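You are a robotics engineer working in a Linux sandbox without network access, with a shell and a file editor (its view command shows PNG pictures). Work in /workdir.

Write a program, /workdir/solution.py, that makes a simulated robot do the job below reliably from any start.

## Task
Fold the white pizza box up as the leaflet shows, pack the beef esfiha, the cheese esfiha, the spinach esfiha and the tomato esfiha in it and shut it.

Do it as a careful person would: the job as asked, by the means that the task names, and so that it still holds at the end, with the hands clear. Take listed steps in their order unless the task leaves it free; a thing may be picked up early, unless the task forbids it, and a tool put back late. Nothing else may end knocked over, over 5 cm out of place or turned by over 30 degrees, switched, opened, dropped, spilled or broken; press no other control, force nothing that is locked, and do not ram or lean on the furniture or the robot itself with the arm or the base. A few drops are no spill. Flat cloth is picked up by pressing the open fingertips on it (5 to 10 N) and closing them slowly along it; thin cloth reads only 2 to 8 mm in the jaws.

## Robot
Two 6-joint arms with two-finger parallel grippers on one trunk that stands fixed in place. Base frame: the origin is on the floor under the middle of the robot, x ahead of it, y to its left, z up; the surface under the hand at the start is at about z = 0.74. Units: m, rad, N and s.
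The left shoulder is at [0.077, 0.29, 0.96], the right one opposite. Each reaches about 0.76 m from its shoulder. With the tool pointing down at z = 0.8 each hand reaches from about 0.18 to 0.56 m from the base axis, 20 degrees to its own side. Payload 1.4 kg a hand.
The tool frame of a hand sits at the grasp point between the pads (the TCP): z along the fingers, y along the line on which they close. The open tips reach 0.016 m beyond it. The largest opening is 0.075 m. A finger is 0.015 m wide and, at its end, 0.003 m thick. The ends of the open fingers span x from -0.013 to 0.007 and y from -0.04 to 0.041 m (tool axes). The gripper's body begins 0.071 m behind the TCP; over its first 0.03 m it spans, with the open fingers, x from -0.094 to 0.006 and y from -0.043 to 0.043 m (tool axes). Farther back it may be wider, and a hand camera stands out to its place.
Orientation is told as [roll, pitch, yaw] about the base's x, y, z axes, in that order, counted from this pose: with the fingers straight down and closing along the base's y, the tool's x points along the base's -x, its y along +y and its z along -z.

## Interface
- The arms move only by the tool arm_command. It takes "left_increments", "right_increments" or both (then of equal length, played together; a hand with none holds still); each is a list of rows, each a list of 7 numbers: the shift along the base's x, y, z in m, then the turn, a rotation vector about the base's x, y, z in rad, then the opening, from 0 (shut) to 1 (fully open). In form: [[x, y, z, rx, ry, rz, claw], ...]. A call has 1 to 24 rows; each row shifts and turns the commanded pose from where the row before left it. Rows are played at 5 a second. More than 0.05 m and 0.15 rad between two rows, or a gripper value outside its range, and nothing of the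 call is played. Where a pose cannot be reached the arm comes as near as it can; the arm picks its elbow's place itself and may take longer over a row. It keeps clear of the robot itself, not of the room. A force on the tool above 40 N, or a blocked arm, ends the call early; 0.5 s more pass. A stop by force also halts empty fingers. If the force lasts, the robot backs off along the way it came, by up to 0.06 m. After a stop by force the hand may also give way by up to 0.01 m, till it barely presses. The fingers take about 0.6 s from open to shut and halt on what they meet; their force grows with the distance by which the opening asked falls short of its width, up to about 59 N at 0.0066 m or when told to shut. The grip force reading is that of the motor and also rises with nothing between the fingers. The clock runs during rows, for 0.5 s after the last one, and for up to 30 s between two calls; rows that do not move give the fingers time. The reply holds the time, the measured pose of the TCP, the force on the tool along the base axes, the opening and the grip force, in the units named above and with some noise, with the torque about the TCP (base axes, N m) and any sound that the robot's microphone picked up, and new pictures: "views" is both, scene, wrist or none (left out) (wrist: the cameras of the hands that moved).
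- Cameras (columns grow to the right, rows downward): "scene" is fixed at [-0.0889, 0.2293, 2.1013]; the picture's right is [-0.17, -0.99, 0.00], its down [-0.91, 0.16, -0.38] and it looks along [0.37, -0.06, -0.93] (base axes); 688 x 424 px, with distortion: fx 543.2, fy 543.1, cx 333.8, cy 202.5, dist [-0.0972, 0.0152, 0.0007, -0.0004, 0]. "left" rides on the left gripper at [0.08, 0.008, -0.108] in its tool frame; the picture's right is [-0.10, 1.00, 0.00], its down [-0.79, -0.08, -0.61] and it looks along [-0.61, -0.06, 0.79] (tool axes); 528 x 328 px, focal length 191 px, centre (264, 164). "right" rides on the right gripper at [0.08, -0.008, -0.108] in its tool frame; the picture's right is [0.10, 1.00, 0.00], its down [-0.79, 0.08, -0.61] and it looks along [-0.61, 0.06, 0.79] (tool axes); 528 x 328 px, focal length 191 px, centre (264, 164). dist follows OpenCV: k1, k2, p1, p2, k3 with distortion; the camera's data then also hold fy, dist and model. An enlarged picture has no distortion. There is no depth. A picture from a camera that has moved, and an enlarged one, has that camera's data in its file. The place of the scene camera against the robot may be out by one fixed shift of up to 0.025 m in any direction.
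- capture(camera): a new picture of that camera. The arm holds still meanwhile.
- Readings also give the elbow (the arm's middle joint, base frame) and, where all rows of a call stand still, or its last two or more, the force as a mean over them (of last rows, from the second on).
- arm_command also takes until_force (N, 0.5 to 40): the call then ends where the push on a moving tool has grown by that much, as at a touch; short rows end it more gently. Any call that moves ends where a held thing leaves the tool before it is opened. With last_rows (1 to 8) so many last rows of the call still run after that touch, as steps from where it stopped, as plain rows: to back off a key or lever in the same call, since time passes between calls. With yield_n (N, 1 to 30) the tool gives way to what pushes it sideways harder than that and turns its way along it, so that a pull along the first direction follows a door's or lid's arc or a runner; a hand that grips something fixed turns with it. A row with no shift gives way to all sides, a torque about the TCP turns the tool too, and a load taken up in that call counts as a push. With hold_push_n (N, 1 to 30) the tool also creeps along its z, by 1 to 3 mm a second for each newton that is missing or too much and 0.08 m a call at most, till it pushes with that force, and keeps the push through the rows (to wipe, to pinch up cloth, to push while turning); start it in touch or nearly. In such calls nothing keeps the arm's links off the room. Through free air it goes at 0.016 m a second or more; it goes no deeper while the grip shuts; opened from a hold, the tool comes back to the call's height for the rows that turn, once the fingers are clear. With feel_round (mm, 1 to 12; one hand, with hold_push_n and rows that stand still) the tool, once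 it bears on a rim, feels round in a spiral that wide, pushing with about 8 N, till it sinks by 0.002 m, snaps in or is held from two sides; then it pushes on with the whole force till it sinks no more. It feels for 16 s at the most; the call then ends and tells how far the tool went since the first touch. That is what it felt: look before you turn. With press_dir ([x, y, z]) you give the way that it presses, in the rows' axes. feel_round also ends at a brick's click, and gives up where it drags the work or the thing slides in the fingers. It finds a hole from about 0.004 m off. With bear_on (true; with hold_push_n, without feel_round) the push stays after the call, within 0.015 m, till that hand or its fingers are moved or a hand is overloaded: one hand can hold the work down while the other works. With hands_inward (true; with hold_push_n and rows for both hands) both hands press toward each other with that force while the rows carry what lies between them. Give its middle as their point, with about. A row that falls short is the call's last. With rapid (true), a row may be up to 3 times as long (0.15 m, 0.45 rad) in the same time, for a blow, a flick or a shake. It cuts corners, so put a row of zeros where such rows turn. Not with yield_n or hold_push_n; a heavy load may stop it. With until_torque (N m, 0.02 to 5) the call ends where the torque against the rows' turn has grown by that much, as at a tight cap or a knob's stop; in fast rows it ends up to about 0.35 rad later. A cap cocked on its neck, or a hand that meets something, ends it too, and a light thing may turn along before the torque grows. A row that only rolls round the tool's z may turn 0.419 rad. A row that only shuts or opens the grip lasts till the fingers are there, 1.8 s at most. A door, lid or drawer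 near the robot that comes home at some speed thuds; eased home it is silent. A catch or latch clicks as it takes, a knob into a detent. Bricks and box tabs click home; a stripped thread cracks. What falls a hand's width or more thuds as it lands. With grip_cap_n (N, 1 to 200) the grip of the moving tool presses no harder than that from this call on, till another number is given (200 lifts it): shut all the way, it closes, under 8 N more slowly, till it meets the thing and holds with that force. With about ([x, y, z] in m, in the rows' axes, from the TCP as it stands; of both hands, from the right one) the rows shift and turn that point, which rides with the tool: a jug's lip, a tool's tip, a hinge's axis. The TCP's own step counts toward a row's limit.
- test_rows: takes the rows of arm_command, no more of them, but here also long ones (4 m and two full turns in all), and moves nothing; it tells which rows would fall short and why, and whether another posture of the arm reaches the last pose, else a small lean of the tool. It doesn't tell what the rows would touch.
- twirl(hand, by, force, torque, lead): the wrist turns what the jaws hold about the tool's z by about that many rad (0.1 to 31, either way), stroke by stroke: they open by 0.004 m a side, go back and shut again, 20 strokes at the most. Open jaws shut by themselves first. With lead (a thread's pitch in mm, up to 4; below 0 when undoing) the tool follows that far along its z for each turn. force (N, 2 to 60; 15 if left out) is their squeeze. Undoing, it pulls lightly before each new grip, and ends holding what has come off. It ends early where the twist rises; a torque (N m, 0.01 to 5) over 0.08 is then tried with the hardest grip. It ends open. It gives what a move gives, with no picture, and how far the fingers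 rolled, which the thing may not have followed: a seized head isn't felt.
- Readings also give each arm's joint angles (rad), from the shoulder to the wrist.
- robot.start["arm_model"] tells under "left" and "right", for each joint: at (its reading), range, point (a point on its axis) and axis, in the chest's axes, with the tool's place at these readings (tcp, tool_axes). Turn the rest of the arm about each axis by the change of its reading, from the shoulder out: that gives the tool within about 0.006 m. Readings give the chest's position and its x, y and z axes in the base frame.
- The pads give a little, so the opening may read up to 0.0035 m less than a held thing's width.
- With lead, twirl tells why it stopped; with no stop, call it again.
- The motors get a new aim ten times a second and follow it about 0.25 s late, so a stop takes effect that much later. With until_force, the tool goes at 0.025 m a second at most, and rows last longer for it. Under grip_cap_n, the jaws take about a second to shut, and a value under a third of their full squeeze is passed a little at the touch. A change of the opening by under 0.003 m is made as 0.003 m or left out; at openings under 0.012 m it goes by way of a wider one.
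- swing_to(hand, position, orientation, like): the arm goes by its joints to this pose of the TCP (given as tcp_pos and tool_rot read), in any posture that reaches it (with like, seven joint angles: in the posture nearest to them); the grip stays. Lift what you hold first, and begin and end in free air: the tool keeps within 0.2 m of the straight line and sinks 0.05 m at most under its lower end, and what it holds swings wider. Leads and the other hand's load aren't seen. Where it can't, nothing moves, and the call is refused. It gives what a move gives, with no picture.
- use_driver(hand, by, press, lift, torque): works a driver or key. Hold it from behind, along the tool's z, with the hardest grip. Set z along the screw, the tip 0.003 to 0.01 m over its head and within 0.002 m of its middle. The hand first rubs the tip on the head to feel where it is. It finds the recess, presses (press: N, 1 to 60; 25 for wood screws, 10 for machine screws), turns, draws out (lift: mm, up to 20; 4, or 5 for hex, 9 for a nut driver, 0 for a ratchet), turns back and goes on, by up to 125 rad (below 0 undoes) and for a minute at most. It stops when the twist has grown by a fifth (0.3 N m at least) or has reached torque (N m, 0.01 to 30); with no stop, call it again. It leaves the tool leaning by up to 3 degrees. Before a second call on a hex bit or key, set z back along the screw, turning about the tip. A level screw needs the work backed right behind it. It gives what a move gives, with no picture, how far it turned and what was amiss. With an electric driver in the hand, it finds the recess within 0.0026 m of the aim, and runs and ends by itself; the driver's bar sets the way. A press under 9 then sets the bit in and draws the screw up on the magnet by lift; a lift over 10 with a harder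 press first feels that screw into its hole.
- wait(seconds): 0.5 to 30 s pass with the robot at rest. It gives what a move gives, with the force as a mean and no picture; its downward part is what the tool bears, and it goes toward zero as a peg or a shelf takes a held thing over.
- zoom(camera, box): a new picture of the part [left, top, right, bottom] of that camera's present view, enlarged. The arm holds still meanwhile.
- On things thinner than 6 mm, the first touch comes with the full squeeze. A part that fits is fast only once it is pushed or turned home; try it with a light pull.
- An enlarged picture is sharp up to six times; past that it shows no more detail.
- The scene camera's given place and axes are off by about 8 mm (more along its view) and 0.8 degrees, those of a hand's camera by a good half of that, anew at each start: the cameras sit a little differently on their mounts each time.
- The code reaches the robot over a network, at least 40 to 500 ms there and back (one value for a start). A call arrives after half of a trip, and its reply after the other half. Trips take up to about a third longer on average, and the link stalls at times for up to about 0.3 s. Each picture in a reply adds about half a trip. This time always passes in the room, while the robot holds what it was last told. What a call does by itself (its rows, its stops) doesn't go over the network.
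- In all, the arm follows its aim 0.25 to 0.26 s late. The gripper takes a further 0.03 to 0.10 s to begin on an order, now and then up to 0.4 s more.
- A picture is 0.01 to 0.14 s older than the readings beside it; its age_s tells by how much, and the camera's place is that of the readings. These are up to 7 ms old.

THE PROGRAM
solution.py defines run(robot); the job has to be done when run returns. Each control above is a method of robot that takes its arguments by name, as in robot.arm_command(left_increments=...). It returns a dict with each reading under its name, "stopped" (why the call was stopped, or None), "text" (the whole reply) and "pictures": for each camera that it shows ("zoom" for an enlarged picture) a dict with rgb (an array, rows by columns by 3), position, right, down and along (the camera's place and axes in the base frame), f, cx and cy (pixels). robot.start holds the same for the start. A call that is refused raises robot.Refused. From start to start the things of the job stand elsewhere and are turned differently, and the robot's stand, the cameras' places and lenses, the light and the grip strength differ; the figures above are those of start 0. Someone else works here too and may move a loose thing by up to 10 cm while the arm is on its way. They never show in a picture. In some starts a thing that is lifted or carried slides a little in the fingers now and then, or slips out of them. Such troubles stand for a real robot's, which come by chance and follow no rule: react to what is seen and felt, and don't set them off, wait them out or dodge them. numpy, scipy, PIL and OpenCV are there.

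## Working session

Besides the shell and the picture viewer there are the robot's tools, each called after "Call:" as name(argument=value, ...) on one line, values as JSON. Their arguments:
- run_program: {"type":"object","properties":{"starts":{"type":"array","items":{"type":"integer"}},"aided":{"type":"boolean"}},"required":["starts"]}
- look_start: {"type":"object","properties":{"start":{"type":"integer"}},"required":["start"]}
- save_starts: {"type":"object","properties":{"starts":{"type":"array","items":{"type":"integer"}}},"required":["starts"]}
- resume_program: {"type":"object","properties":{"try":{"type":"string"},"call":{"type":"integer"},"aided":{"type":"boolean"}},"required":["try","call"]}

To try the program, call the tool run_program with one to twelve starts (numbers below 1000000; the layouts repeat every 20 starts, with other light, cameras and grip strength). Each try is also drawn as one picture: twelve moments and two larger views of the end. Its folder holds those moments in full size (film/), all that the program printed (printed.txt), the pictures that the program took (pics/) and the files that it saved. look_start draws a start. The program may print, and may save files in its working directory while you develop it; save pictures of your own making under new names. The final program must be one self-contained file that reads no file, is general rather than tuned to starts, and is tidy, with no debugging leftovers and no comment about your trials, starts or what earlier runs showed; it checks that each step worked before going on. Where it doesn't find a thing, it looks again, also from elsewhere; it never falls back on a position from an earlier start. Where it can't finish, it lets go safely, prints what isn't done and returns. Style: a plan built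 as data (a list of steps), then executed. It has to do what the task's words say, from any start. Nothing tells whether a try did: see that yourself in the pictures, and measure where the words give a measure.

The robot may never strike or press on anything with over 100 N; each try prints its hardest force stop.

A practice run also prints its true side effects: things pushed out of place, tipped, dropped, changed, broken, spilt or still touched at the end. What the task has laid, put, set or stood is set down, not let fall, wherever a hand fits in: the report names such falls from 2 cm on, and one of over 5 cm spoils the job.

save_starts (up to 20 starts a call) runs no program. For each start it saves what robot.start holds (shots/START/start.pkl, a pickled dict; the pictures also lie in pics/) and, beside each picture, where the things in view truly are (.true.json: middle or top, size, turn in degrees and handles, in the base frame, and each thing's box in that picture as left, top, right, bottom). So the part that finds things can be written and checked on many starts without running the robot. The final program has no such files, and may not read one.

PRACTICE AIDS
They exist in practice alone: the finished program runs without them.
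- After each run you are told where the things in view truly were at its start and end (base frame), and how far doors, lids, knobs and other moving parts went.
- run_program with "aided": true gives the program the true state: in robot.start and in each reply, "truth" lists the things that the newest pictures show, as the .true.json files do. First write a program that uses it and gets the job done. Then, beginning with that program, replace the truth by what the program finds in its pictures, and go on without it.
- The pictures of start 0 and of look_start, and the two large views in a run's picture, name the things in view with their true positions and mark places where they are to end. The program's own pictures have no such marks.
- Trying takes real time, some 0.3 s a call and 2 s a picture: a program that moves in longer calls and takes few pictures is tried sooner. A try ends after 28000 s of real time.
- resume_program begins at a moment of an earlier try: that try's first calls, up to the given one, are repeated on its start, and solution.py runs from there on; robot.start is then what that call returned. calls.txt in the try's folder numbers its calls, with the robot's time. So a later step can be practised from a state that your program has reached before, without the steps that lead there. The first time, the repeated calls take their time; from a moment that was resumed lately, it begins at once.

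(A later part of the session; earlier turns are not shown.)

Call:
run_program(starts=[17], aided=true)

```text
start 17: the program ran to its end; ended at 829 s after 440 calls; force stops 1, the hardest at 40 N; side effects: esfiha box lid is still touched; picture: runs/067_start17/film.png
truly, at the start (base frame, m): white pizza box middle [0.381, 0.153, 0.741], turned 14.0 degrees; beef esfiha middle [0.253, -0.211, 0.752], turned -97.0 degrees; white pizza box inside top [0.381, 0.155, 0.743], turned 14.0 degrees; cheese esfiha middle [0.327, -0.163, 0.752], turned -27.0 degrees; spinach esfiha middle [0.388, -0.227, 0.752], turned 43.0 degrees; tomato esfiha middle [0.462, -0.179, 0.752], turned 113.0 degrees; esfiha tray middle [0.358, -0.195, 0.744], turned -97.0 degrees; white pizza box left side middle [0.269, 0.125, 0.741], turned to 0.0 degrees (shut 90.0, open 0.0); white pizza box left front ear middle [0.299, 0.006, 0.741], turned to -0.0 degrees (shut 90.0, open 0.0); white pizza box front wall middle [0.41, 0.036, 0.741], turned to -0.0 degrees (shut 90.0, open 0.0); white pizza box wall top middle [0.417, 0.009, 0.741], turned to -0.0 degrees (shut 90.0, open 0.0); white pizza box inner wall middle [0.424, -0.017, 0.741], turned to 0.0 degrees (shut 90.0, open 0.0); white pizza box left back ear middle [0.24, 0.242, 0.741], turned to 0.0 degrees (shut 90.0, open 0.0); white pizza box back wall middle [0.352, 0.27, 0.741], turned to -0.0 degrees (shut 90.0, open 0.0); white pizza box right side middle [0.494, 0.181, 0.741], turned to 0.0 degrees (shut 90.0, open 0.0); white pizza box right front ear middle [0.523, 0.062, 0.741], turned to -0.0 degrees (shut 90.0, open 0.0)
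truly, at the end (base frame, m): white pizza box middle [0.351, 0.128, 0.742], turned 8.0 degrees; beef esfiha middle [0.253, -0.211, 0.752], turned -97.0 degrees; white pizza box inside top [0.351, 0.129, 0.743], turned 8.0 degrees; cheese esfiha middle [0.322, -0.214, 0.752], turned -28.0 degrees; spinach esfiha middle [0.388, -0.227, 0.752], turned 43.0 degrees; tomato esfiha middle [0.462, -0.179, 0.752], turned 113.0 degrees; white pizza box lid middle [0.319, 0.362, 0.741], turned to 0.0 degrees (shut 90.0, open 0.0); white pizza box back wall middle [0.335, 0.247, 0.741], turned to -0.0 degrees (shut 90.0, open 0.0); white pizza box right lid wing middle [0.424, 0.379, 0.742], turned to 0.1 degrees (shut 90.0, open 0.0); white pizza box left lid wing middle [0.214, 0.351, 0.742], turned to 0.2 degrees (shut 90.0, open 0.0); white pizza box right back ear middle [0.409, 0.232, 0.771], turned to 84.6 degrees (shut 90.0, open 0.0); white pizza box left back ear middle [0.268, 0.211, 0.771], turned to 88.0 degrees (shut 90.0, open 0.0); white pizza box lid flap middle [0.305, 0.472, 0.741], turned to 0.0 degrees (shut 90.0, open 0.0); white pizza box right side middle [0.447, 0.14, 0.765], turned to 75.8 degrees (shut 90.0, open 0.0); sweet carousel leaflet middle [0.641, 0.42, 0.873], turned 90.0 degrees; white pizza box right front ear middle [0.432, 0.043, 0.772], turned to 88.2 degrees (shut 90.0, open 0.0)
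truly, parts that move: white pizza box left side turns from 90 (shut) to 0 (open) degrees: 0 at the start, 0 to 143.8 on the way, 76.6 at the end; white pizza box left front ear turns from 90 (shut) to 0 (open) degrees: -0 at the start, -17.8 to 163.2 on the way, 88.1 at the end; white pizza box front wall turns from 90 (shut) to 0 (open) degrees: -0 at the start, -2.2 to 100.4 on the way, 52.4 at the end; white pizza box wall top turns from 90 (shut) to 0 (open) degrees: -0 at the start, -0.5 to 68 on the way, 24.7 at the end; white pizza box inner wall turns from 90 (shut) to 0 (open) degrees: 0 at the start, -5 to 20 on the way, 2.2 at the end; white pizza box left back ear turns from 90 (shut) to 0 (open) degrees: 0 at the start, -17.7 to 163.6 on the way, 88 at the end; white pizza box back wall turns from 90 (shut) to 0 (open) degrees: -0 at the start, -1 to 0.5 on the way, -0 at the end; white pizza box right side turns from 90 (shut) to 0 (open) degrees: 0 at the start, 0 to 141.4 on the way, 75.8 at the end
t', 'sideN', array([0., 0., 0.])) 
201 pinched l [-94.3  -0.7  23.3] F [-0. -0.  2.] 2.4 sideN=90 fearN=88 [-5.6 -1.1 -0.3]
MOVED 202 white pizza [-33. -57.   2.]
207 box [339. 111. -14.] [-6.4 -1.2 -0.4] 
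207 plan ('right', [26.98, 2.05], array([  0., -12.,   5., 150.]), array([-3.6, 50.3])) 
219 pinched r [  97.9 -126.9   28.6] F [1. 1. 2.] 1.9 fearF=-1 [-8.7 -2.5 -0.5]
229 box [337. 109. -14.] [-8.5 -2.6 -0.7] fearF=81(+1)
== fold in the far front ear 0.3 @229 704s
229 plan ('left', [0.27, 1.8], array([  0., -12., -10., 164.]), array([  -4.4, -172.1])) 
MOVED 230 cheese esfi [ -5. -51.   0.]
241 pinched l [  66.7 -105.3   36.5] F [0. 0. 0.] 1.9 fearF=71 [-7.  -2.1 -0.4]
250 box [338. 111. -14.] [-8.6 -2.3 -0.6] fearF=88(+0)
== fold in the far back ear 30.0 @250 762s
250 plan (0.0, 'left', 'sideF', array([0., 0., 0.])) 
257 pinched l [95.2 -1.1 23.2] F [ 2. -0.  1.] 2.4 sideF=90 fearF=88 front=0 inner=0 [-12.8  -0.7  -0.8]
263 box [345. 113.   6.] [-7.1 -1.4 -0.7] 
263 plan ('left', [1.86, 30.0], array([  1.,  24.,  20., 158.]), array([  -0.8, -124.7])) 
275 pinched l [ 89.3 128.2  29.6] F [ 0.  2. -2.] 1.9 bearF=14 [-8.5 -3.7 -0.7]
285 box [346. 113.   6.] [-6.7 -0.8 -0.8] bearF=85(+7)
== roll the front wall over the ears 0.1 @285 902s
285 plan (0.11800234640510619, array([ 0.,  1., 10., 15.,  0.]), array([-1. , 37.4])) 
STOP 332 stopped in row 1 (right hand): the force on the tool passed its limit at 40 N (the reading
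While trying to roll the front wall over the ears: stopped in row 1 (right hand): the force on the tool passed its limit at 40 N (the readings are from after the stop); the commanded pose is now the measured one.
340 box [346. 115.   7.] [-7.3 -2.4 -0.7] bearF=85(+7) inner=6(+31) top=36(-3) front=57(+2)
== roll the front wall over the ears 0.1 @340 990s
340 plan (0.11257695386227079, array([ 0.,  1., 10., 15.,  0.]), array([-1. , 37.5])) 
While trying to roll the front wall over the ears: the edge slipped off the finger.
367 box [343. 118.   7.] [-7.1  0.2 -0.7] bearF=85(+7) inner=6(+8) top=34(-8)
== roll the front wall over the ears 0.1 @367 1039s
367 plan (0.11695990235941842, array([ 0.,  1., 10., 15.,  0.]), array([-1. , 37.5])) 
427 box [346. 127.   8.] [-4.7  0.8 -0.3] bearF=85(+6) sideN=77(+17) inner=2(+117) top=25(+70)
== fold in the far wing 0.5 @427 1149s
427 plan ('left', [0.54], array([ 10.,   1.,  15., -15.]), array([ 13.9, 200.8])) 
While trying to fold in the far wing: a pose is out of reach.
GAVE UP a pose is out of reach
```

```bash
cd /workdir/runs/067_start17; head -c 5200 printed.txt
```

```text
29 table 0.168 0.540 
58 food t[-18.  -2.] c[-17.  -3.] b[-17.  -3.] s[-17.  -3.] 
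== raise the near side wall 1.5 @58 117s
58 plan ('right', [1.71, 1.48], array([-50.,   0.,  15., -15.]), array([-15.9,   0.8])) 
93 box [372. 147.  13.] [-8.6 -2.  -1. ] bearN=-10(+0) sideN=78(+0) fearN=-10(+1)
== raise the far side wall 5.4 @93 214s
93 plan (0.18, 'left', 'sideN', array([1., 0., 0.])) 
99 pinched l [-93.8   1.3  24.7] F [ 0. -1.  2.] 2.4 sideN=90 bearN=-10 fearN=-10 [-7.3 -0.  -0.4]
MOVED 100 white pizza [-34.  21.  -1.]
105 box [336. 169.   0.] [-9.2  0.3 -0.6] 
105 plan ('left', [0.8, 30.0], array([  0.,   1.,   5., -15.]), array([ 13.2, -33.5])) 
139 box [336. 169.   0.] [-8.8  0.1 -0.7] bearF=-6(+0) sideF=77(+0) fearF=-6(+0)
== fold in the near back ear 1.2 @139 368s
139 plan ('left', [1.16, 30.0], array([  1., -24.,  20., 164.]), array([   0.1, -174.9])) 
151 pinched l [-91.8 126.3  29.2] F [-1. -0.  1.] 1.9 bearN=10 [-8.7 -2.2 -0.7]
161 box [337. 167.   0.] [-8.1 -2.2 -0.6] bearN=88(+5)
== fold in the near front ear 2.5 @161 456s
161 plan (0.13, 'left', 'sideF', array([ 0.,  0., 20.])) 
167 pinched l [96.5  0.8 24.6] F [-1.  1.  1.] 2.4 sideF=90 bearF=-6 bearN=88 [-13.4  -1.5  -0.4]
MOVED 168 white pizza [31.  1.  0.]
173 box [374. 168.  -7.] [-7.6 -1.3 -0.5] 
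173 plan ('left', [0.88, 30.0], array([  0.,   0.,  20., 164.]), array([  -5. , -177.9])) 
185 pinched l [ -91.7 -128.    29. ] F [ 1. -1.  2.] 1.9 fearN=10 sideN=76 [-7.8 -1.5 -0.3]
195 box [375. 168.  -7.] [-7.  -2.  -0.5] fearN=88(+0)
== fold in the far front ear 30.0 @195 573s
195 plan (0.04, 'left', 'sideN', array([0., 0., 0.])) 
201 pinched l [-94.3  -0.7  23.3] F [-0. -0.  2.] 2.4 sideN=90 fearN=88 [-5.6 -1.1 -0.3]
MOVED 202 white pizza [-33. -57.   2.]
207 box [339. 111. -14.] [-6.4 -1.2 -0.4] 
207 plan ('right', [26.98, 2.05], array([  0., -12.,   5., 150.]), array([-3.6, 50.3])) 
219 pinched r [  97.9 -126.9   28.6] F [1. 1. 2.] 1.9 fearF=-1 [-8.7 -2.5 -0.5]
229 box [337. 109. -14.] [-8.5 -2.6 -0.7] fearF=81(+1)
== fold in the far front ear 0.3 @229 704s
229 plan ('left', [0.27, 1.8], array([  0., -12., -10., 164.]), array([  -4.4, -172.1])) 
MOVED 230 cheese esfi [ -5. -51.   0.]
241 pinched l [  66.7 -105.3   36.5] F [0. 0. 0.] 1.9 fearF=71 [-7.  -2.1 -0.4]
250 box [338. 111. -14.] [-8.6 -2.3 -0.6] fearF=88(+0)
== fold in the far back ear 30.0 @250 762s
250 plan (0.0, 'left', 'sideF', array([0., 0., 0.])) 
257 pinched l [95.2 -1.1 23.2] F [ 2. -0.  1.] 2.4 sideF=90 fearF=88 front=0 inner=0 [-12.8  -0.7  -0.8]
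263 box [345. 113.   6.] [-7.1 -1.4 -0.7] 
263 plan ('left', [1.86, 30.0], array([  1.,  24.,  20., 158.]), array([  -0.8, -124.7])) 
275 pinched l [ 89.3 128.2  29.6] F [ 0.  2. -2.] 1.9 bearF=14 [-8.5 -3.7 -0.7]
285 box [346. 113.   6.] [-6.7 -0.8 -0.8] bearF=85(+7)
== roll the front wall over the ears 0.1 @285 902s
285 plan (0.11800234640510619, array([ 0.,  1., 10., 15.,  0.]), array([-1. , 37.4])) 
STOP 332 stopped in row 1 (right hand): the force on the tool passed its limit at 40 N (the reading
While trying to roll the front wall over the ears: stopped in row 1 (right hand): the force on the tool passed its limit at 40 N (the readings are from after the stop); the commanded pose is now the measured one.
340 box [346. 115.   7.] [-7.3 -2.4 -0.7] bearF=85(+7) inner=6(+31) top=36(-3) front=57(+2)
== roll the front wall over the ears 0.1 @340 990s
340 plan (0.11257695386227079, array([ 0.,  1., 10., 15.,  0.]), array([-1. , 37.5])) 
While trying to roll the front wall over the ears: the edge slipped off the finger.
367 box [343. 118.   7.] [-7.1  0.2 -0.7] bearF=85(+7) inner=6(+8) top=34(-8)
== roll the front wall over the ears 0.1 @367 1039s
367 plan (0.11695990235941842, array([ 0.,  1., 10., 15.,  0.]), array([-1. , 37.5])) 
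427 box [346. 127.   8.] [-4.7  0.8 -0.3] bearF=85(+6) sideN=77(+17) inner=2(+117) top=25(+70)
== fold in the far wing 0.5 @427 1149s
427 plan ('left', [0.54], array([ 10.,   1.,  15., -15.]), array([ 13.9, 200.8])) 
While trying to fold in the far wing: a pose is out of reach.
GAVE UP a pose is out of reach
```

```bash
cd /workdir/runs/067_start17; awk '$1>=285 && $1<=430' trace.txt | cut -c1-170 | head -120
```

```text
285 locate (0.88, 139) [-8.5 -3.7 -0.7]
285 box [346. 113.   6.] [-6.7 -0.8 -0.8] bearF=85(+7)
285 plan (0.11800234640510619, array([ 0.,  1., 10., 15.,  0.]), array([-1. , 37.4])) 
289 see (0.7, 52) [-6.7 -0.8 -0.8]
293 felt l [-2.5 42.9  4.8] F [-0.  0.  9.] [12.   8.3  1.4] bearF=85 sideF=76 [-5.9 -2.6 -0.7]
296 see (0.69, 51) [-5.8 -2.7 -0.7]
302 felt r [   3.4 -210.1    0.6] F [ 3.  2. 13.] [16.  10.3  0.1]  [-5.4 -2.6 -0.7]
303 in r [  -0.4 -197.2   -0.7] F [ -2. -10.   2.]   [-5.4 -2.6 -0.7]
304 prise r [  -0.3 -197.5    0.8] F [ -1. -10.  -0.] [-0.3 -0.5 -2.2]  [-5.4 -2.6 -0.7]
305 prise r [  -0.2 -197.3    3.7] F [-0. -9. -1.] [-0.2 -0.3 -0.8] front=2 [-5.4 -2.6 -0.7]
306 prise r [  -0.1 -197.1    4.6] F [ 3. -8. -1.] [-0.1 -0.1 -0.4]  [-5.4 -2.6 -0.7]
307 prise r [  -0.9 -199.2    3.8] F [ 4. -9. -0.] [-0.9 -2.2 -1.2]  [-5.4 -2.6 -0.7]
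308 rise r [  -5.8 -162.7   17.3] F [-2. -6.  1.] [-1. -4.]  [-5.4 -2.6 -0.7]
309 rise r [   1.  -160.8   32. ] F [ 2. -1. -1.] [ 4. -0.] inner=3 top=3 front=6 [-5.6 -2.6 -0.8]
310 rise r [   2.5 -153.6   34.3] F [-0. -4. -3.] [ 2. -2.] inner=5 top=6 front=8 [-5.6 -2.6 -0.8]
311 rise r [   2.9 -149.1   46. ] F [-1. -3. -3.] [ 1. -2.] inner=7 top=8 front=13 [-5.6 -2.6 -0.8]
312 rise r [   4.3 -138.9   63.8] F [ 1. -2. -4.] [ 2. -1.] inner=9 top=10 front=24 [-5.6 -2.6 -0.8]
313 rise r [   4.6 -125.    80.3] F [-1. -3. -3.] [ 2. -2.] inner=6 top=8 front=40 [-5.6 -2.6 -0.8]
314 rise r [   5.6 -106.9   90. ] F [-0. -3. -2.] [ 3. -2.] front=55 [-5.6 -2.6 -0.8]
315 rise r [  5.4 -84.9  96. ] F [-3. -3. -1.] [ 3. -1.] inner=5 top=6 front=72 [-5.6 -2.6 -0.8]
316 rise r [  6.3 -54.1  94.9] F [-3. -7. -1.] [ 3. -3.] front=92 fearF=99 fearN=101 [-5.6 -2.6 -0.8]
319 roll r [  -0.1 -193.5   39. ] F [-5. -1.  1.] (array([ 1., -1.]), 0.0521, 0.1) inner=1 top=1 front=44 fearF=88 [-5.6 -2.6 -0.8]
320 roll r [   0.3 -154.    66.9] F [ 1.  0. -3.] (array([ 2., -2.]), 0.0518, 0.0) front=67 fearN=88 [-5.6 -2.6 -0.8]
321 roll r [   0.8 -112.2   73.9] F [-6. -4.  0.] (array([ 3., -3.]), 0.0518, 0.1) inner=5 top=7 front=92 fearF=95 fearN=96 [-5.6 -2.6 -0.8]
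322 roll r [  0.9 -98.2  70.9] F [-5. -7.  3.] (array([ 4., -2.]), 0.0516, 0.0) inner=11 top=14 front=96 fearF=121 fearN=124 sideN=76 [-5.6 -2.6 -0.8]
323 roll r [  1.1 -88.4  66.1] F [ 0. -3.  3.] (array([5., 0.]), 0.0547, 0.1) inner=13 top=23 front=100 fearF=139 fearN=131 sideN=72 sideF=74 [-5.6 -2.6 -0.8]
324 roll r [  1.3 -80.3  56.3] F [-2. -3.  5.] (array([6., 1.]), 0.055, 0.7) top=42 [-5.6 -2.6 -0.8]
325 roll r [  1.3 -76.8  50. ] F [ 1. -1. 12.] (array([6., 7.]), 0.055, 1.3) top=50 inner=14 fearF=138 fearN=132 sideF=73 [-5.6 -2.6 -0.8]
326 roll r [ -0.  -74.3  48.5] F [ 1. -6. 23.] (array([ 8., 14.]), 0.0521, 1.1) top=51 inner=16 fearF=137 fearN=135 sideN=73 sideF=72 [-5.6 -2.6 -0.8]
327 roll r [ -2.1 -72.3  46.6] F [ 2. -4. 28.] (array([ 8., 16.]), 0.0444, 1.4) inner=18 fearF=138 fearN=137 [-5.6 -2.6 -0.8]
328 roll r [ -2.5 -69.9  45.3] F [ 1. -2. 31.] (array([12., 20.]), 0.0367, 2.3) inner=20 fearF=140 fearN=139 sideN=75 sideF=74 [-5.6 -2.6 -0.8]
329 roll r [ -2.6 -69.5  43.6] F [ 1. -3. 35.] (array([14., 22.]), 0.0269, 1.8) inner=17 top=56 fearF=143 fearN=143 sideF=75 [-5.6 -2.6 -0.8]
330 roll r [ -2.5 -69.2  42.4] F [ 2.  0. 37.] (array([18., 25.]), 0.0197, 10.2) inner=12 top=61 fearF=145 fearN=145 sideN=76 [-5.6 -2.6 -0.8]
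331 roll r [ -2.5 -70.7  41.8] F [ 3.  0. 37.] (array([21., 26.]), 0.0106, 8.6) inner=7 top=66 fearF=146 fearN=146 sideF=77 [-5.6 -2.6 -0.8]
340 locate (0.8, 124) [-6.  -6.4 -1.3]
340 box [346. 115.   7.] [-7.3 -2.4 -0.7] bearF=85(+7) inner=6(+31) top=36(-3) front=57(+2)
340 plan (0.11257695386227079, array([ 0.,  1., 10., 15.,  0.]), array([-1. , 37.5])) 
344 see (0.57, 26) [-7.3 -2.4 -0.7]
348 felt l [-1.5 43.8  4.7] F [ 0. -0.  5.] [12.   6.2  0.9] top=36 inner=6 front=57 fearN=88 fearF=88 [-6.4 -2.7 -0.6]
351 see (0.53, 21) [-6.4 -2.8 -0.6]
356 felt r [   2.8 -209.7    0.3] F [ 2.  1. 10.] [12.   7.  -0.1] top=38 front=62 [-6.4 -2.4 -0.6]
357 in r [  -0.  -176.5    0.2] F [-3. -4.  0.]  front=90 top=35 fearN=96 fearF=97 [-6.6 -2.4 -0.4]
358 prise r [   0.5 -175.5    1.7] F [ 3. -2. -2.] [ 0.5 21.5 -1.3]  [-6.6 -2.4 -0.4]
367 locate (0.85, 128) [-3.8 -2.5 -0.4]
367 box [343. 118.   7.] [-7.1  0.2 -0.7] bearF=85(+7) inner=6(+8) top=34(-8)
367 plan (0.11695990235941842, array([ 0.,  1., 10., 15.,  0.]), array([-1. , 37.5])) 
371 see (0.69, 28) [-7.1  0.2 -0.7]
375 felt l [-1.5 43.8  3.6] F [-1.  0.  8.] [12.  7.  0.] front=57 fearF=88 fearN=88 [-7.1 -0.4 -0.6]
378 see (0.64, 23) [-7.1 -0.4 -0.6]
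383 felt r [   1.  -212.6    1.2] F [2. 1. 6.] [12.   6.   0.3] top=38 front=62 [-7.1 -0.3 -0.6]
384 in r [  -2.1 -176.8    1.7] F [-4. -4. -0.]  front=90 top=34 fearN=96 fearF=96 [-7.1 -0.3 -0.6]
385 prise r [  -2.1 -177.1    2.7] F [-4. -4. -1.] [-2.1 19.9 -0.3]  [-7.1 -0.3 -0.6]
386 prise r [  -2.  -177.4    5.9] F [ 4. -0. -5.] [-2.  19.6  1.4]  [-7.1 -0.3 -0.6]
387 prise r [  -2.2 -177.2    5.7] F [ 0. -2. -2.] [-2.2 19.8  0.7]  [-7.1 -0.3 -0.6]
388 prise r [ -13.5 -179.1    6. ] F [-3. -4.  0.] [-13.5  17.9   1. ] front=92 fearN=98 fearF=99 [-7.1 -0.3 -0.6]
389 rise r [   0.3 -148.5   28.2] F [ 4. -0. -3.] [12.  6.] front=77 fearF=88 fearN=88 [-7.3 -0.3 -0.6]
390 rise r [   0.8 -156.    42.3] F [ 0. -0.  1.] [8. 9.] front=57 [-7.3 -0.3 -0.6]
391 rise r [  -0.1 -147.5   45.6] F [ 1. -1. -2.] [7. 9.] front=61 [-7.3 -0.3 -0.6]
392 rise r [   1.5 -144.4   56.1] F [ 3.  0. -2.] [5. 8.]  [-7.3 -0.3 -0.6]
393 rise r [   2.6 -135.3   72.7] F [-1. -1. -2.] [6. 7.] front=57 [-7.3 -0.3 -0.6]
394 rise r [   1.1 -121.5   87.8] F [ 0. -0. -2.] [5. 5.]  [-7.3 -0.3 -0.6]
395 rise r [   0.9 -103.9   97.1] F [ 1. -0. -2.] [5. 5.]  [-7.3 -0.3 -0.6]
396 rise r [ -0.  -81.7 105.2] F [-3. -1. -0.] [6. 8.] top=35 front=63 [-7.3 -0.3 -0.6]
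397 rise r [  1.3 -50.4 102.3] F [-5. -4.  0.] [6. 4.] top=38 front=81 [-7.3 -0.3 -0.6]
400 roll r [  -4.1 -197.8   39.8] F [-3. -0.  1.] (array([-3.,  0.]), 0.0516, 0.1) top=37 front=57 [-7.3 -0.3 -0.6]
401 roll r [  -2.4 -151.2   71.6] F [-4. -1.  1.] (array([5., 3.]), 0.0516, 0.1)  [-7.3 -0.3 -0.6]
402 roll r [  -5.8 -109.2   80.6] F [ 3.  1. -1.] (array([5., 4.]), 0.0516, 0.0) top=39 front=75 [-7.3 -0.3 -0.6]
403 roll r [ -3.8 -92.8  77.7] F [-4. -3.  1.] (array([9., 4.]), 0.0516, 0.7) top=37 front=65 [-7.3 -0.3 -0.6]
404 roll r [ -2.8 -89.7  68.6] F [-2. -3.  1.] (array([3., 2.]), 0.0547, 0.2) top=41 front=67 [-7.3 -0.3 -0.6]
405 roll r [ -3.2 -91.5  59.9] F [-1. -8. 15.] (array([-5.,  5.]), 0.0547, 0.6) top=44 front=62 [-7.3 -0.3 -0.6]
406 roll r [  -2.8 -111.1   37.3] F [-2. -9.  7.] (array([-26.,  -4.]), 0.0552, 2.9) top=48 front=29 [-7.3 -0.3 -0.6]
407 roll r [  -2.7 -114.7   30. ] F [-2. -9.  6.] (array([-29.,  -4.]), 0.0526, 3.3) inner=9 top=53 front=22 [-7.3 -0.3 -0.6]
408 roll r [  -4.7 -104.3   26.9] F [2. 1. 0.] (array([-21.,  -3.]), 0.0437, 0.6) top=37 front=48 inner=6 [-7.3 -0.3 -0.6]
409 roll r [  -5.  -105.1   24.1] F [-5. -5.  1.] (array([-21.,  -1.]), 0.0358, 0.2) front=55 [-7.3 -0.3 -0.6]
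410 roll r [  -5.8 -105.9   23.4] F [ 1. -1.  3.] (array([-20.,   2.]), 0.0269, 0.6) front=62 [-7.3 -0.3 -0.6]
411 roll r [  -5.9 -105.7   21.4] F [2. 0. 4.] (array([-16.,   4.]), 0.018, 2.0) front=69 [-7.3 -0.3 -0.6]
412 roll r [  -5.7 -106.1   22.9] F [1. 0. 9.] (array([-12.,   7.]), 0.011, 5.2) top=26 front=74 inner=3 [-7.3 -0.3 -0.6]
414 down r [ -4.  -98.3  25.1] F [-5. -2. 21.] (40, 2.4, 35.9) top=5 front=91 inner=-5 fearN=91 fearF=91 [-7.3 -0.3 -0.6]
415 down r [ -4.8 -99.4  25. ] F [-4. -2. 29.] (24, 2.4, 24.9)  [-7.3 -0.3 -0.6]
416 down r [ -5.1 -99.8  24.9] F [-2.  0. 29.] (17, 2.6, 18.7)  [-7.5 -0.3 -0.6]
417 down r [ -5.2 -99.9  24.9] F [-2.  0. 30.] (13, 2.6, 12.9)  [-7.5 -0.3 -0.6]
418 down r [ -5.2 -99.9  24.8] F [-3.  0. 29.] (10, 2.6, 13.2)  [-7.5 -0.3 -0.6]
419 down r [ -4.  -99.3  25. ] F [-6. -2. 28.] (8, 2.9, 6.8)  [-7.5 -0.3 -0.6]
427 locate (0.63, 68) [-7.4 -8.7 -0.9]
427 box [346. 127.   8.] [-4.7  0.8 -0.3] bearF=85(+6) sideN=77(+17) inner=2(+117) top=25(+70)
427 plan ('left', [0.54], array([ 10.,   1.,  15., -15.]), array([ 13.9, 200.8])) 
```

```bash
cd /workdir/runs; grep -l " down r" */printed.txt | tr '\n' ' '; grep -E "^[0-9]+ (over|felt|in|prise) " 067_start17/trace.txt | head -22 | cut -c1-150; f=$(grep -l " down r" */printed.txt | tail -1); echo $f; grep -E " (roll|down) r|HEARD|side" $f | cut -c1-170 | tail -30
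```

```text
047_start17/printed.txt 65 felt l [-9.5  0.2  7.4] F [-2.  1.  8.] [8.  8.  4.5]  [-9.  -2.1 -0.6]
72 felt r [-150.7  -46.8    3.3] F [3. 4. 8.] [8.  6.8 3.2]  [-8.5 -2.4 -0.7]
73 in r [-141.7  -53.9    1.6] F [-9.  5.  5.]   [-8.3 -1.8 -0.7]
74 prise r [-142.   -54.3    2.2] F [-10.   4.  -2.] [-2.8 -4.3 -0.8]  [-8.3 -1.8 -0.7]
75 prise r [-142.3  -54.3    3.4] F [-7.  4. -2.] [-3.1 -4.3 -1.1] sideN=2 [-8.5 -1.6 -0.7]
76 prise r [-142.1  -54.1    4.2] F [-11.   0.  -2.] [-2.9 -4.1 -0.8]  [-8.5 -1.6 -0.7]
77 prise r [-143.1  -54.6    4.6] F [-12.   3.  -2.] [-3.9 -4.6 -0.4] sideN=5 [-8.5 -1.6 -0.7]
78 prise r [-143.2  -54.9    8.9] F [-10.   0.  -5.] [-4.6 -4.9 -0.2] sideN=10 [-8.5 -1.4 -0.8]
79 prise r [-141.4  -54.9   14.8] F [-11.  -0.  -5.] [-3.8 -4.9  0.7] sideN=17 [-8.5 -1.4 -0.8]
80 prise r [-140.3  -55.2   18.4] F [-8.  3. -5.] [-4.6 -5.2 -1.2] sideN=21 [-8.7 -1.4 -0.8]
81 prise r [-137.2  -54.8   24.2] F [-13.  -1.  -2.] [-4.  -4.8 -0.6] sideN=29 [-8.9 -1.4 -1. ]
82 prise r [-133.7  -54.8   29.6] F [-13.  -4.   0.] [-3.2 -4.8  0.6] sideN=37 [-8.9 -1.2 -1. ]
85 over r [-60.9 -49.6  24.3] F [-7. -0. 18.]  sideN=144 fearN=-18 bearN=-18 [-8.9 -1.2 -1. ]
112 felt r [  9.5 -27.6   7.1] F [0. 0. 6.] [8.  6.6 3.4] sideN=78 [-8.6 -0.1 -0.6]
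119 felt l [150.1  -1.9   2.4] F [-0.  0.  7.] [8.  6.3 2.5]  [-7.9  0.3 -0.6]
120 in l [140.9  -2.7   1.3] F [13.  3.  7.]   [-8.8  0.5 -0.5]
121 prise l [142.7  -2.9   2.1] F [9. 1. 3.] [ 3.5 -2.9 -0.9]  [-8.8  0.5 -0.5]
122 prise l [142.9  -2.9   3.7] F [13.  1. -2.] [ 3.7 -2.9 -0.8]  [-8.8  0.5 -0.5]
123 prise l [143.   -2.9   4.3] F [12.  2. -1.] [ 3.8 -2.9 -0.7] sideF=2 [-8.8  0.5 -0.5]
124 prise l [143.4  -1.9   6.4] F [12.  2. -0.] [ 4.2 -1.9  1.4] sideF=4 [-8.8  0.5 -0.5]
125 prise l [142.9  -1.4   8.8] F [13.  1. -5.] [ 4.3 -1.4 -0.3] sideF=7 [-8.8  0.5 -0.5]
126 prise l [142.1  -1.4  13.5] F [ 8.  0. -2.] [ 4.6 -1.4 -0.5] sideF=12 [-8.8  0.5 -0.5]
047_start17/printed.txt
212 pinch r [  6.4 -89.9  24.2] F [-7. -6.  1.] 14.9 top=77 inner=90 front=90 fearF=90 fearN=90 sideN=89 sideF=90 [-0.   0.3]
213 down r [  6.2 -90.7  22.9] F [-3. -4.  7.] (0, 13.0, 30.9) inner=99 top=72 [-0.   0.3]
214 down r [  6.7 -90.4  24.2] F [ 1. -1. 17.] (10, 12.200000000000001, 32.5) inner=101 [-0.   0.3]
215 down r [  6.7 -90.5  24. ] F [-0. -2. 24.] (16, 11.5, 28.8) inner=103 top=70 [-0.   0.3]
216 down r [  5.9 -91.2  23.3] F [-1. -3. 29.] (22, 11.5, 27.5) inner=104 [-0.   0.3]
217 down r [  6.  -92.5  23.6] F [-1. -1. 28.] (22, 8.4, 60.4) inner=110 [-0.   0.3]
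223 see r 0.71 [0.8 0.9 0.  0. ] top=70(+20) inner=108(-18) front=90(-2) sideN=88(+3)
```

```bash
cd /workdir/dev; cat world.py model.py
```

```text
from vis import *

HANDS = ('left', 'right')
ARM = {'left': 0, 'right': 30}
SCENE, BOX, FOLD, STATES = 60, 66, 72, 72 + len(FOLDS)
PLAY = vec(.25, .12, .15, .3, .35, .3) * DEG
APEX = vec(.005, .001, .0155)
PLATFORM = vec(-.3, -.424, .798), vec(.139, .424, .85), .024


class World:
    """A Kalman filter over the arms' errors, the cameras' mounts, the box's pose and its folds."""

    def __init__(self, start):
        self.chain = {h: Chain(start, h) for h in HANDS}
        self.mount = {h: inv(read_pose(start, h)) @ View(start['pictures'][h]).given for h in HANDS}
        self.q = {h: self.chain[h].at.copy() for h in HANDS}
        self.seen_at = dict(self.q)
        self.opening = {h: .075 for h in HANDS}
        self.read = {h: read_pose(start, h) for h in HANDS}
        self.x = np.zeros(STATES)
        arm = np.r_[vec(1.3, 1.5, 1.5, 3, 1.5, 3) * DEG, vec(1, 1, 1, 1, 1, .7) * DEG, vec(0, .08, .15, 1, 2, 0) * DEG, PLAY, [.003] * 3, [.4 * DEG] * 3]
        self.P = np.diag(np.r_[arm, arm, [.015] * 3, [.8 * DEG] * 3, np.zeros(STATES - BOX)] ** 2)
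        for h in HANDS:
            self.x[ARM[h] + 12:ARM[h] + 18] = vec(0, .1, .1, .4, -.5, 0) * DEG
            s, along = slice(ARM[h] + 24, ARM[h] + 27), self.mount[h][:3, 2]
            self.P[s, s] += np.outer(along, along) * .006 ** 2
        along = start['pictures']['scene']['along']
        self.P[SCENE:SCENE + 3, SCENE:SCENE + 3] += np.outer(along, along) * .015 ** 2
        self.base = box_pose(.4, .15, 0)
        self.angles = dict.fromkeys(FOLDS, 0.)

    def note(self, reply):
        for h in HANDS:
            self.q[h] = np.array(reply[h + '_joint angles'])[JOINTS]
            self.opening[h], self.read[h] = reply[h + '_opening'], read_pose(reply, h)

    def _terms(self, h, q):
        """How the joints' true angles depend on the state: offset, slope, sag under gravity, play."""
        ch = self.chain[h]
        F = ch.frames(q)
        P = [apply(f, p) for f, p in zip(F, ch.points)]
        masses = [(1.3, (P[1] + P[2]) / 2), (.9, (P[2] + P[3]) / 2), (.45, (P[3] + P[4]) / 2), (.4, P[5]), (.7, apply(F[5] @ ch.tool, [-.04, 0, -.1]))]
        load = [np.cross(sum(9.81 * m * (c - P[j]) for m, c in masses[max(j - 1, 0):]), F[j][..., :3, :3] @ ch.axes[j])[..., 2] for j in range(6)]
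        return np.stack([np.ones_like(q), q - vec(.5, .7, 1.3, .9, 1.57, 0), np.stack(load, -1), np.ones_like(q)], -2)

    def joint_error(self, h, q):
        return (self._terms(h, q) * self.x[ARM[h]:ARM[h] + 24].reshape(4, 6)).sum(-2)

    def true_of(self, h, T, q):
        """Where the tool truly is when it reads T at the joint angles q."""
        ch = self.chain[h]
        return ch.forward(q + self.joint_error(h, q)) @ inv(ch.forward(q)) @ T

    def tool(self, h):
        return self.true_of(h, self.read[h], self.q[h])

    def command_for(self, h, true):
        """The joint readings at which the joints truly stand at these angles."""
        return true - self.joint_error(h, true - self.joint_error(h, true))

    def camera_mount(self, h):
        return nudged(self.mount[h], self.x[ARM[h] + 24:ARM[h] + 30])

    def view(self, camera, pic):
        """A view, placed as well as is known, and the Jacobian of its pose."""
        v, A = View(pic), np.zeros((6, STATES))
        if camera == 'scene':
            v.T = nudged(v.given, self.x[SCENE:BOX])
            A[:, SCENE:BOX] = np.eye(6)
        else:
            q, i = self.q[camera], ARM[camera]
            keep = np.exp(-np.abs(q - self.seen_at[camera]) / .6 - .05)
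            self.seen_at[camera] = q
            s = slice(i + 18, i + 24)
            self.x[s] *= keep
            self.P[s] *= keep[:, None]
            self.P[:, s] *= keep
            self.P[s, s] += np.diag(PLAY ** 2 * (1 - keep ** 2))
            tool = self.true_of(camera, v.given @ inv(self.mount[camera]), q)
            v.T = tool @ self.camera_mount(camera)
            J = self.chain[camera].jacobian(q + self.joint_error(camera, q), v.T[:3, 3])
            A[:, i:i + 24] = np.tile(J, 4) * self._terms(camera, q).ravel()
            A[:, i + 24:i + 30] = np.kron(np.eye(2), tool[:3, :3])
        v.A, v.camera, v.prior = A, camera, v.T
        self._hide_arms(v)
        return v

    def _hide_arms(self, v):
        mask = np.zeros(v.hidden.shape, 'u1')
        for h in HANDS:
            tool, ch = self.tool(h), self.chain[h]
            parts = [apply(tool, s) for s in hand_shapes(self.opening[h])]
            if h == v.camera:
                parts = parts[:-2]
            else:
                P = [apply(f, p) for f, p in zip(ch.frames(self.q[h] + self.joint_error(h, self.q[h])), ch.points)]
                ball = grid(*[(-.036, .036)] * 3)
                parts += [np.r_[a + ball, b + ball] for a, b in zip(P, P[1:] + [apply(tool, [-.045, 0, -.15])])]
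            for part in parts + [grid((.1, .165), (y, y + .09), (.775, .875)) for y in np.arange(-.45, .44, .09) if h == v.camera]:
                px, depth = v.project(part)
                if (depth > .02).sum() > 2:
                    hull = cv2.convexHull(np.int32(np.clip(px[depth > .02], -5000, 5000)))
                    cv2.fillConvexPoly(mask, hull, 1)
                    cv2.polylines(mask, [hull], True, 1, int(np.clip(.007 * v.f / depth.max(), 3, 40)))
        v.hidden = mask > 0

    def doubt(self, shift=0., turn=0., **folds):
        """Allows for the box having moved (m, degrees); folds: name=(angle, spread), in degrees."""
        self.P[[BOX, BOX + 1, BOX + 5], [BOX, BOX + 1, BOX + 5]] += vec(shift, shift, turn * DEG) ** 2
        for name, (angle, spread) in folds.items():
            i = FOLD + FOLDS.index(name)
            self.angles[name], self.P[i], self.P[:, i] = self.angles[name] if angle is None else angle, 0, 0
            self.P[i, i] = (spread * DEG) ** 2

    def fit(self, views, tries=0, base=None, angles=None):
        w, U = np.linalg.eigh(self.P)
        L = U * np.sqrt(np.maximum(w, 0))
        A = np.vstack([v.A for v in views] + [np.eye(STATES)[BOX:]])
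        noise = np.eye(len(A), 6 * len(views)) * np.tile([.0003] * 3 + [.08 * DEG] * 3, len(views))
        fit = Fit(views, self.base if base is None else base, angles or self.angles, np.hstack([A @ L, noise]))
        fit.gain = L @ fit.basis[:, :STATES].T
        return fit.search(tries) if tries else fit.refine()

    def accept(self, fit):
        fit.set(fit.z)
        self.x[:BOX] += (fit.gain @ fit.z)[:BOX]
        self.P = self.P - fit.gain @ (np.eye(len(fit.z)) - fit.cov) @ fit.gain.T
        self.base, self.angles = fit.base, fit.angles

    def correct(self, d, H, K):
        self.x[:BOX] += d[:BOX]
        self.base, self.P = nudged(self.base, d[BOX:]), self.P - K @ H @ self.P

    def touched(self, h, point, too_high, spread):
        """Learns from a point of a hand, in the base frame, that was believed higher than it is."""
        q, H = self.q[h], np.zeros((1, STATES))
        H[0, ARM[h]:ARM[h] + 24] = np.tile(self.chain[h].jacobian(q + self.joint_error(h, q), point)[2], 4) * self._terms(h, q).ravel()
        K = self.P @ H.T / (H @ self.P @ H.T + spread ** 2)
        self.correct(-K[:, 0] * too_high, H, K)

    def see_tips(self, h, pic):
        """Places the hand's camera against the open fingertips, seen before a bright ground."""
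        v = View(pic, self.camera_mount(h))
        tips = (APEX + [0, self.opening[h] / 2, 0]) * vec((1, -1, 1), (1, 1, 1))
        seen = []
        for px in v.project(tips)[0]:
            x0, y0 = np.maximum(np.int32(px - 50), 0)
            patch = v.gray[y0:y0 + 100, x0:x0 + 100]
            dark, light = np.percentile(patch, [2, 70])
            _, label = cv2.connectedComponents(np.uint8(patch < dark + .3 * (light - dark)))
            finger = label == label[-1, patch[-1].argmin()]
            top = np.flatnonzero(finger.any(1))[0]
            if top < 2 or light < 1.4 * dark:
                return False
            seen += [x0 + np.nonzero(finger[top:top + 4])[1].mean(), y0 + top - .8]

        def shown(d):
            v.T = nudged(self.camera_mount(h), d)
            return v.project(tips)[0].ravel()
        s, d, H = slice(ARM[h] + 24, ARM[h] + 30), np.zeros(STATES), np.zeros((4, STATES))
        for _ in range(3):
            H[:, s] = np.array([(shown(d[s] + e) - shown(d[s])) / 1e-4 for e in np.eye(6) * 1e-4]).T
            K = self.P @ H.T @ np.linalg.inv(H @ self.P @ H.T + np.eye(4) * .7 ** 2)
            d = K @ (seen - shown(d[s]) + H @ d)
        self.tip_miss = seen - shown(d[s])
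        if np.abs(self.tip_miss).max() > 3:
            return False
        self.correct(d, H, K)
        return True
from kin import *

TABLE = 0.74
CARD = 0.003


def _panels():
    """The die-cut in mm: name -> (parent, hinge point, hinge axis, outline). u across, v toward the lid."""
    def both(half):
        return half + [(-u, v) for u, v in half[::-1]]
    P = {
        'base': (None, (0, 0), (1, 0), both([(91.5, -96.6), (91.5, 96.6)])),
        'front': ('base', (0, -96.6), (-1, 0), both([(91.6, -144.5), (91.6, -96.6)])),
        'top': ('front', (0, -144.5), (-1, 0), both([(88.5, -151.4), (88.5, -144.5)])),
        'inner': ('top', (0, -151.4), (-1, 0), both([(33, -197), (35, -200), (65.5, -200), (67.5, -197), (85.8, -197), (88.5, -151.4)])),
        'back': ('base', (0, 96.6), (1, 0), both([(90.4, 96.6), (90.4, 144.7)])),
        'lid': ('back', (0, 144.7), (1, 0), both([(87, 144.7), (87, 327.5)])),
        'flap': ('lid', (0, 327.5), (1, 0), both([(82, 327.5), (70.6, 366.7)])),
    }
    for s, tag in ((-1, 'N'), (1, 'F')):
        def side(pts):
            return [(s * u, v) for u, v in pts][::s]
        P['side' + tag] = ('base', (s * 91.5, 0), (0, -s), side([(91.5, -93.3), (139.2, -93.3), (139.2, 93.3), (91.5, 93.3)]))
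        P['fear' + tag] = ('side' + tag, (s * 116, -93.2), (-1, 0), side([(94.3, -152.8), (127, -152.8), (137.3, -133), (137.3, -93.2), (94.3, -93.2)]))
        P['bear' + tag] = ('side' + tag, (s * 116, 93.2), (1, 0), side([(94.3, 93.2), (137.3, 93.2), (137.3, 128.4), (127.2, 148.4), (94.3, 148.4)]))
        P['wing' + tag] = ('lid', (s * 87, 236), (0, -s), side([(87, 150.8), (94.5, 152.2), (103, 157.8), (110.7, 166.9), (119, 179.3), (126.6, 194), (126.6, 304.5), (87, 320)]))
    return {k: (p, vec(*h, 0) / 1000, vec(*a, 0), np.array(o, float) / 1000) for k, (p, h, a, o) in P.items()}


PANELS = _panels()
FOLDS = [k for k in PANELS if k != 'base']


def panel_poses(base, angles):
    """Pose of each panel's middle plane (flat coordinates -> world); angles in degrees."""
    out = {'base': base}
    for name in FOLDS:
        parent, point, axis, _ = PANELS[name]
        out[name] = out[parent] @ turn_about(point, axis, np.radians(angles.get(name, 0)))
    return out


def box_pose(x, y, yaw):
    return pose(spin(UP, np.degrees(yaw)), np.stack([x, y, 0 * x + TABLE + CARD / 2], -1))


def hand_shapes(opening):
    """Convex parts of a hand, in tool coordinates."""
    cuts = [grid((-.006, .007), (0, .002), (.016,)), grid((-.036, .007), (0, .008), (-.014,)),
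            np.r_[grid((-.075, .008), (0,), (-.05,)), grid((-.075, -.004), (.035,), (-.055,))], grid((-.094, .008), (0, .035), (-.068,))]
    fingers = [(np.r_[a, b] + [0, opening / 2, 0]) * [1, s, 1] for a, b in zip(cuts, cuts[1:]) for s in (-1, 1)]
    return fingers + [grid((-.094, .008), (-.052, .052), (-.062, -.085)), grid((-.09, -.012), (-.033, .033), (-.085, -.18)),
                      grid((-.02, .08), (-.012, .012), (-.125, -.135)), grid((.065, .11), (-.022, .022), (-.095, -.14))]
```

```bash
cd /workdir/runs; grep -l " roll r" */printed.txt | tr '\n' ' '; for f in $(grep -l " roll r" */printed.txt | tail -2); do echo $f; grep -E " (roll|down|pinch|latch|cap) r|HEARD" $f | cut -c1-150 | tail -22; done; grep -h "side[NF]=1[3-9][0-9]" */printed.txt | cut -c1-140 | tail -8
```

```text
042_start17/printed.txt 043_start17/printed.txt 042_start17/printed.txt
197 roll r [   5.4 -196.3   41.2] F [ 2.  0. -0.] [-1.  1.] inner=1 top=1 front=43 sideN=84 fearF=78 fearN=84 [-0.   0.3]
198 roll r [   6.2 -153.1   68.6] F [-0. -1. -3.] [ 4. -1.] front=68 fearF=84 sideF=80 fearN=86 [-0.   0.3]
199 roll r [   5.4 -111.1   78.5] F [-4. -5. -2.] [5. 1.] inner=7 top=8 front=91 fearF=91 fearN=92 [-0.   0.3]
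200 roll r [  6.2 -96.9  75.2] F [ 7. -1.  1.] [6. 1.] inner=13 top=20 front=92 fearF=102 fearN=108 sideN=83 [-0.   0.3]
201 roll r [  5.6 -88.5  68.5] F [ 0. -4.  4.] [5. 1.] top=34 [-0.   0.3]
202 roll r [  6.7 -81.8  57.9] F [-4. -4.  5.] [5. 2.] top=52 fearN=106 [-0.   0.3]
203 roll r [  6.8 -78.8  46.4] F [-3. -2.  6.] [5. 3.] top=57 inner=29 fearN=102 sideF=83 [-0.   0.3]
204 roll r [  8.4 -83.1  34.2] F [-3. -1.  5.] [ 1. -1.] top=73 inner=40 front=89 fearF=93 fearN=93 sideN=87 sideF=87 [-0.   0.3]
205 roll r [  8.4 -85.3  30. ] F [-1.  1.  4.] [-3. -1.] top=87 inner=42 front=87 fearF=89 fearN=89 sideN=89 sideF=89 [-0.   0.3]
206 roll r [  8.2 -87.5  26.2] F [2. 3. 4.] [-4. -0.] top=97 inner=45 front=88 sideN=90 sideF=90 [-0.   0.3]
207 roll r [  8.2 -87.3  24.2] F [-1.  1.  4.] [-2.  2.] inner=54 [-0.   0.3]
043_start17/printed.txt
199 roll r [   4.7 -195.9   41.8] F [-3. -0.  2.] (array([-0.,  1.]), 0.0518, 0.1) top=1 front=43 sideF=81 [-0.   0.4]
200 roll r [   4.  -152.1   70.6] F [-0. -2. -1.] (array([5., 1.]), 0.0518, 0.2) inner=2 top=3 front=68 sideN=84 fearF=85 fearN=86 [-0.   0.4]
201 roll r [   3.8 -111.8   79.5] F [-2. -4.  0.] (array([4., 2.]), 0.0516, 0.1) inner=6 top=8 front=91 fearF=91 fearN=91 [-0.   0.4]
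202 roll r [  4.2 -96.4  75.2] F [-4. -6.  1.] (array([7., 1.]), 0.0516, 0.0) inner=13 top=20 front=92 fearF=102 fearN=107 sideF=80 [-0.   0.4]
203 roll r [  4.6 -89.2  70. ] F [-4. -5.  3.] (array([5., 3.]), 0.0545, 0.2) top=32 [-0.   0.4]
204 roll r [  5.1 -80.5  57.7] F [-4. -4.  4.] (array([7., 2.]), 0.0547, 0.1) top=53 [-0.   0.4]
205 roll r [  5.6 -78.4  46.5] F [-2. -1.  7.] (array([5., 3.]), 0.0547, 0.8) top=58 inner=26 fearN=102 sideF=84 [-0.   0.4]
206 roll r [  6.9 -83.5  35.9] F [-5. -2.  5.] (array([1., 0.]), 0.0521, 0.8) top=85 front=86 fearF=89 fearN=89 sideN=88 sideF=88 [-0.   0.4]
207 roll r [  6.6 -83.5  31. ] F [-2. -0.  3.] (array([-1., -0.]), 0.0442, 1.8) top=96 front=88 sideN=90 sideF=90 [-0.   0.4]
208 roll r [  7.1 -85.   27.3] F [-4. -1.  5.] (array([-2.,  1.]), 0.0365, 1.3) inner=39 [-0.   0.2]
209 roll r [  7.3 -87.3  25.2] F [-4. -1.  5.] (array([-2.,  3.]), 0.0254, 1.4) top=98 inner=52 [-0.   0.2]
211 roll r [  7.1 -90.6  23.2] F [-5. -4.  8.] (array([-2.,  5.]), 0.0175, 4.4) top=85 inner=79 sideN=89 [-0.   0.4]
212 roll r [  5.5 -90.8  23. ] F [-0. -2. 10.] (array([3., 6.]), 0.0132, 27.5) top=72 inner=98 front=90 [-0.   0.4]
213 pinch r [  5.4 -93.3  22.7] F [-2. -2. 10.] 8.6 inner=110 top=70 [-0.   0.4]
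80 over r [-61.3 -49.   26.7] F [-5. -3. 15.]  sideF=89 sideN=142 fearN=-14 bearF=-22 fearF=-22 bearN=-14 [ 0.6 -0.4]
81 waited r [-59.7 -48.9  25. ] F [-3. -1. 12.]  sideF=89 sideN=146 fearN=-27 bearF=-22 fearF=-22 bearN=-27 [ 0.6 -0.4]
```

```bash
cd /workdir/runs; for f in $(grep -l "waited" */printed.txt); do echo $f; grep -E -A4 " over " $f | cut -c1-150 | head -24; done; grep -n "wait" /workdir/dev_bak1/job*.py | head; grep -E "wait" 04[0-3]*/calls.txt 03[5-9]*/calls.txt | grep -v "0\.5" | head -5
```

```text
036_start17/printed.txt
80 over r [-61.3 -49.   26.7] F [-5. -3. 15.]  sideF=89 sideN=142 fearN=-14 bearF=-22 fearF=-22 bearN=-14 [ 0.6 -0.4]
81 waited r [-59.7 -48.9  25. ] F [-3. -1. 12.]  sideF=89 sideN=146 fearN=-27 bearF=-22 fearF=-22 bearN=-27 [ 0.6 -0.4]
86 see r 0.80 [-0.6 -0.1  0.  -0.3] sideF=89(+0) sideN=86(-1) fearN=-12(+0) bearF=-22(+0) fearF=-22(+0) bearN=-12(+7)
== raise_side @call 86
/workdir/dev_bak1/job.py:217:        self.call('wait', seconds=1)
/workdir/dev_bak1/job_rock.py:214:        self.call('wait', seconds=8)
/workdir/dev_bak1/job_rock.py:215:        self.trace('waited', h, grasp.finger(WIDE / 2)[0], '')
/workdir/dev_bak1/job_rock.py:250:        self.call('wait', seconds=5)
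/workdir/dev_bak1/job_twistwing.py:194:        self.call('wait', seconds=8)
/workdir/dev_bak1/job_twistwing.py:195:        self.trace('waited', h, grasp.finger(WIDE / 2)[0], '')
/workdir/dev_bak1/job_twistwing.py:227:        self.call('wait', seconds=2)
/workdir/dev_bak1/job_twistwing.py:263:        self.call('wait', seconds=2)
040_start17/calls.txt:3 3.8 s wait
040_start17/calls.txt:6 7.0 s wait
040_start17/calls.txt:10 11.2 s wait
040_start17/calls.txt:13 17.6 s wait
040_start17/calls.txt:18 27.3 s wait
```

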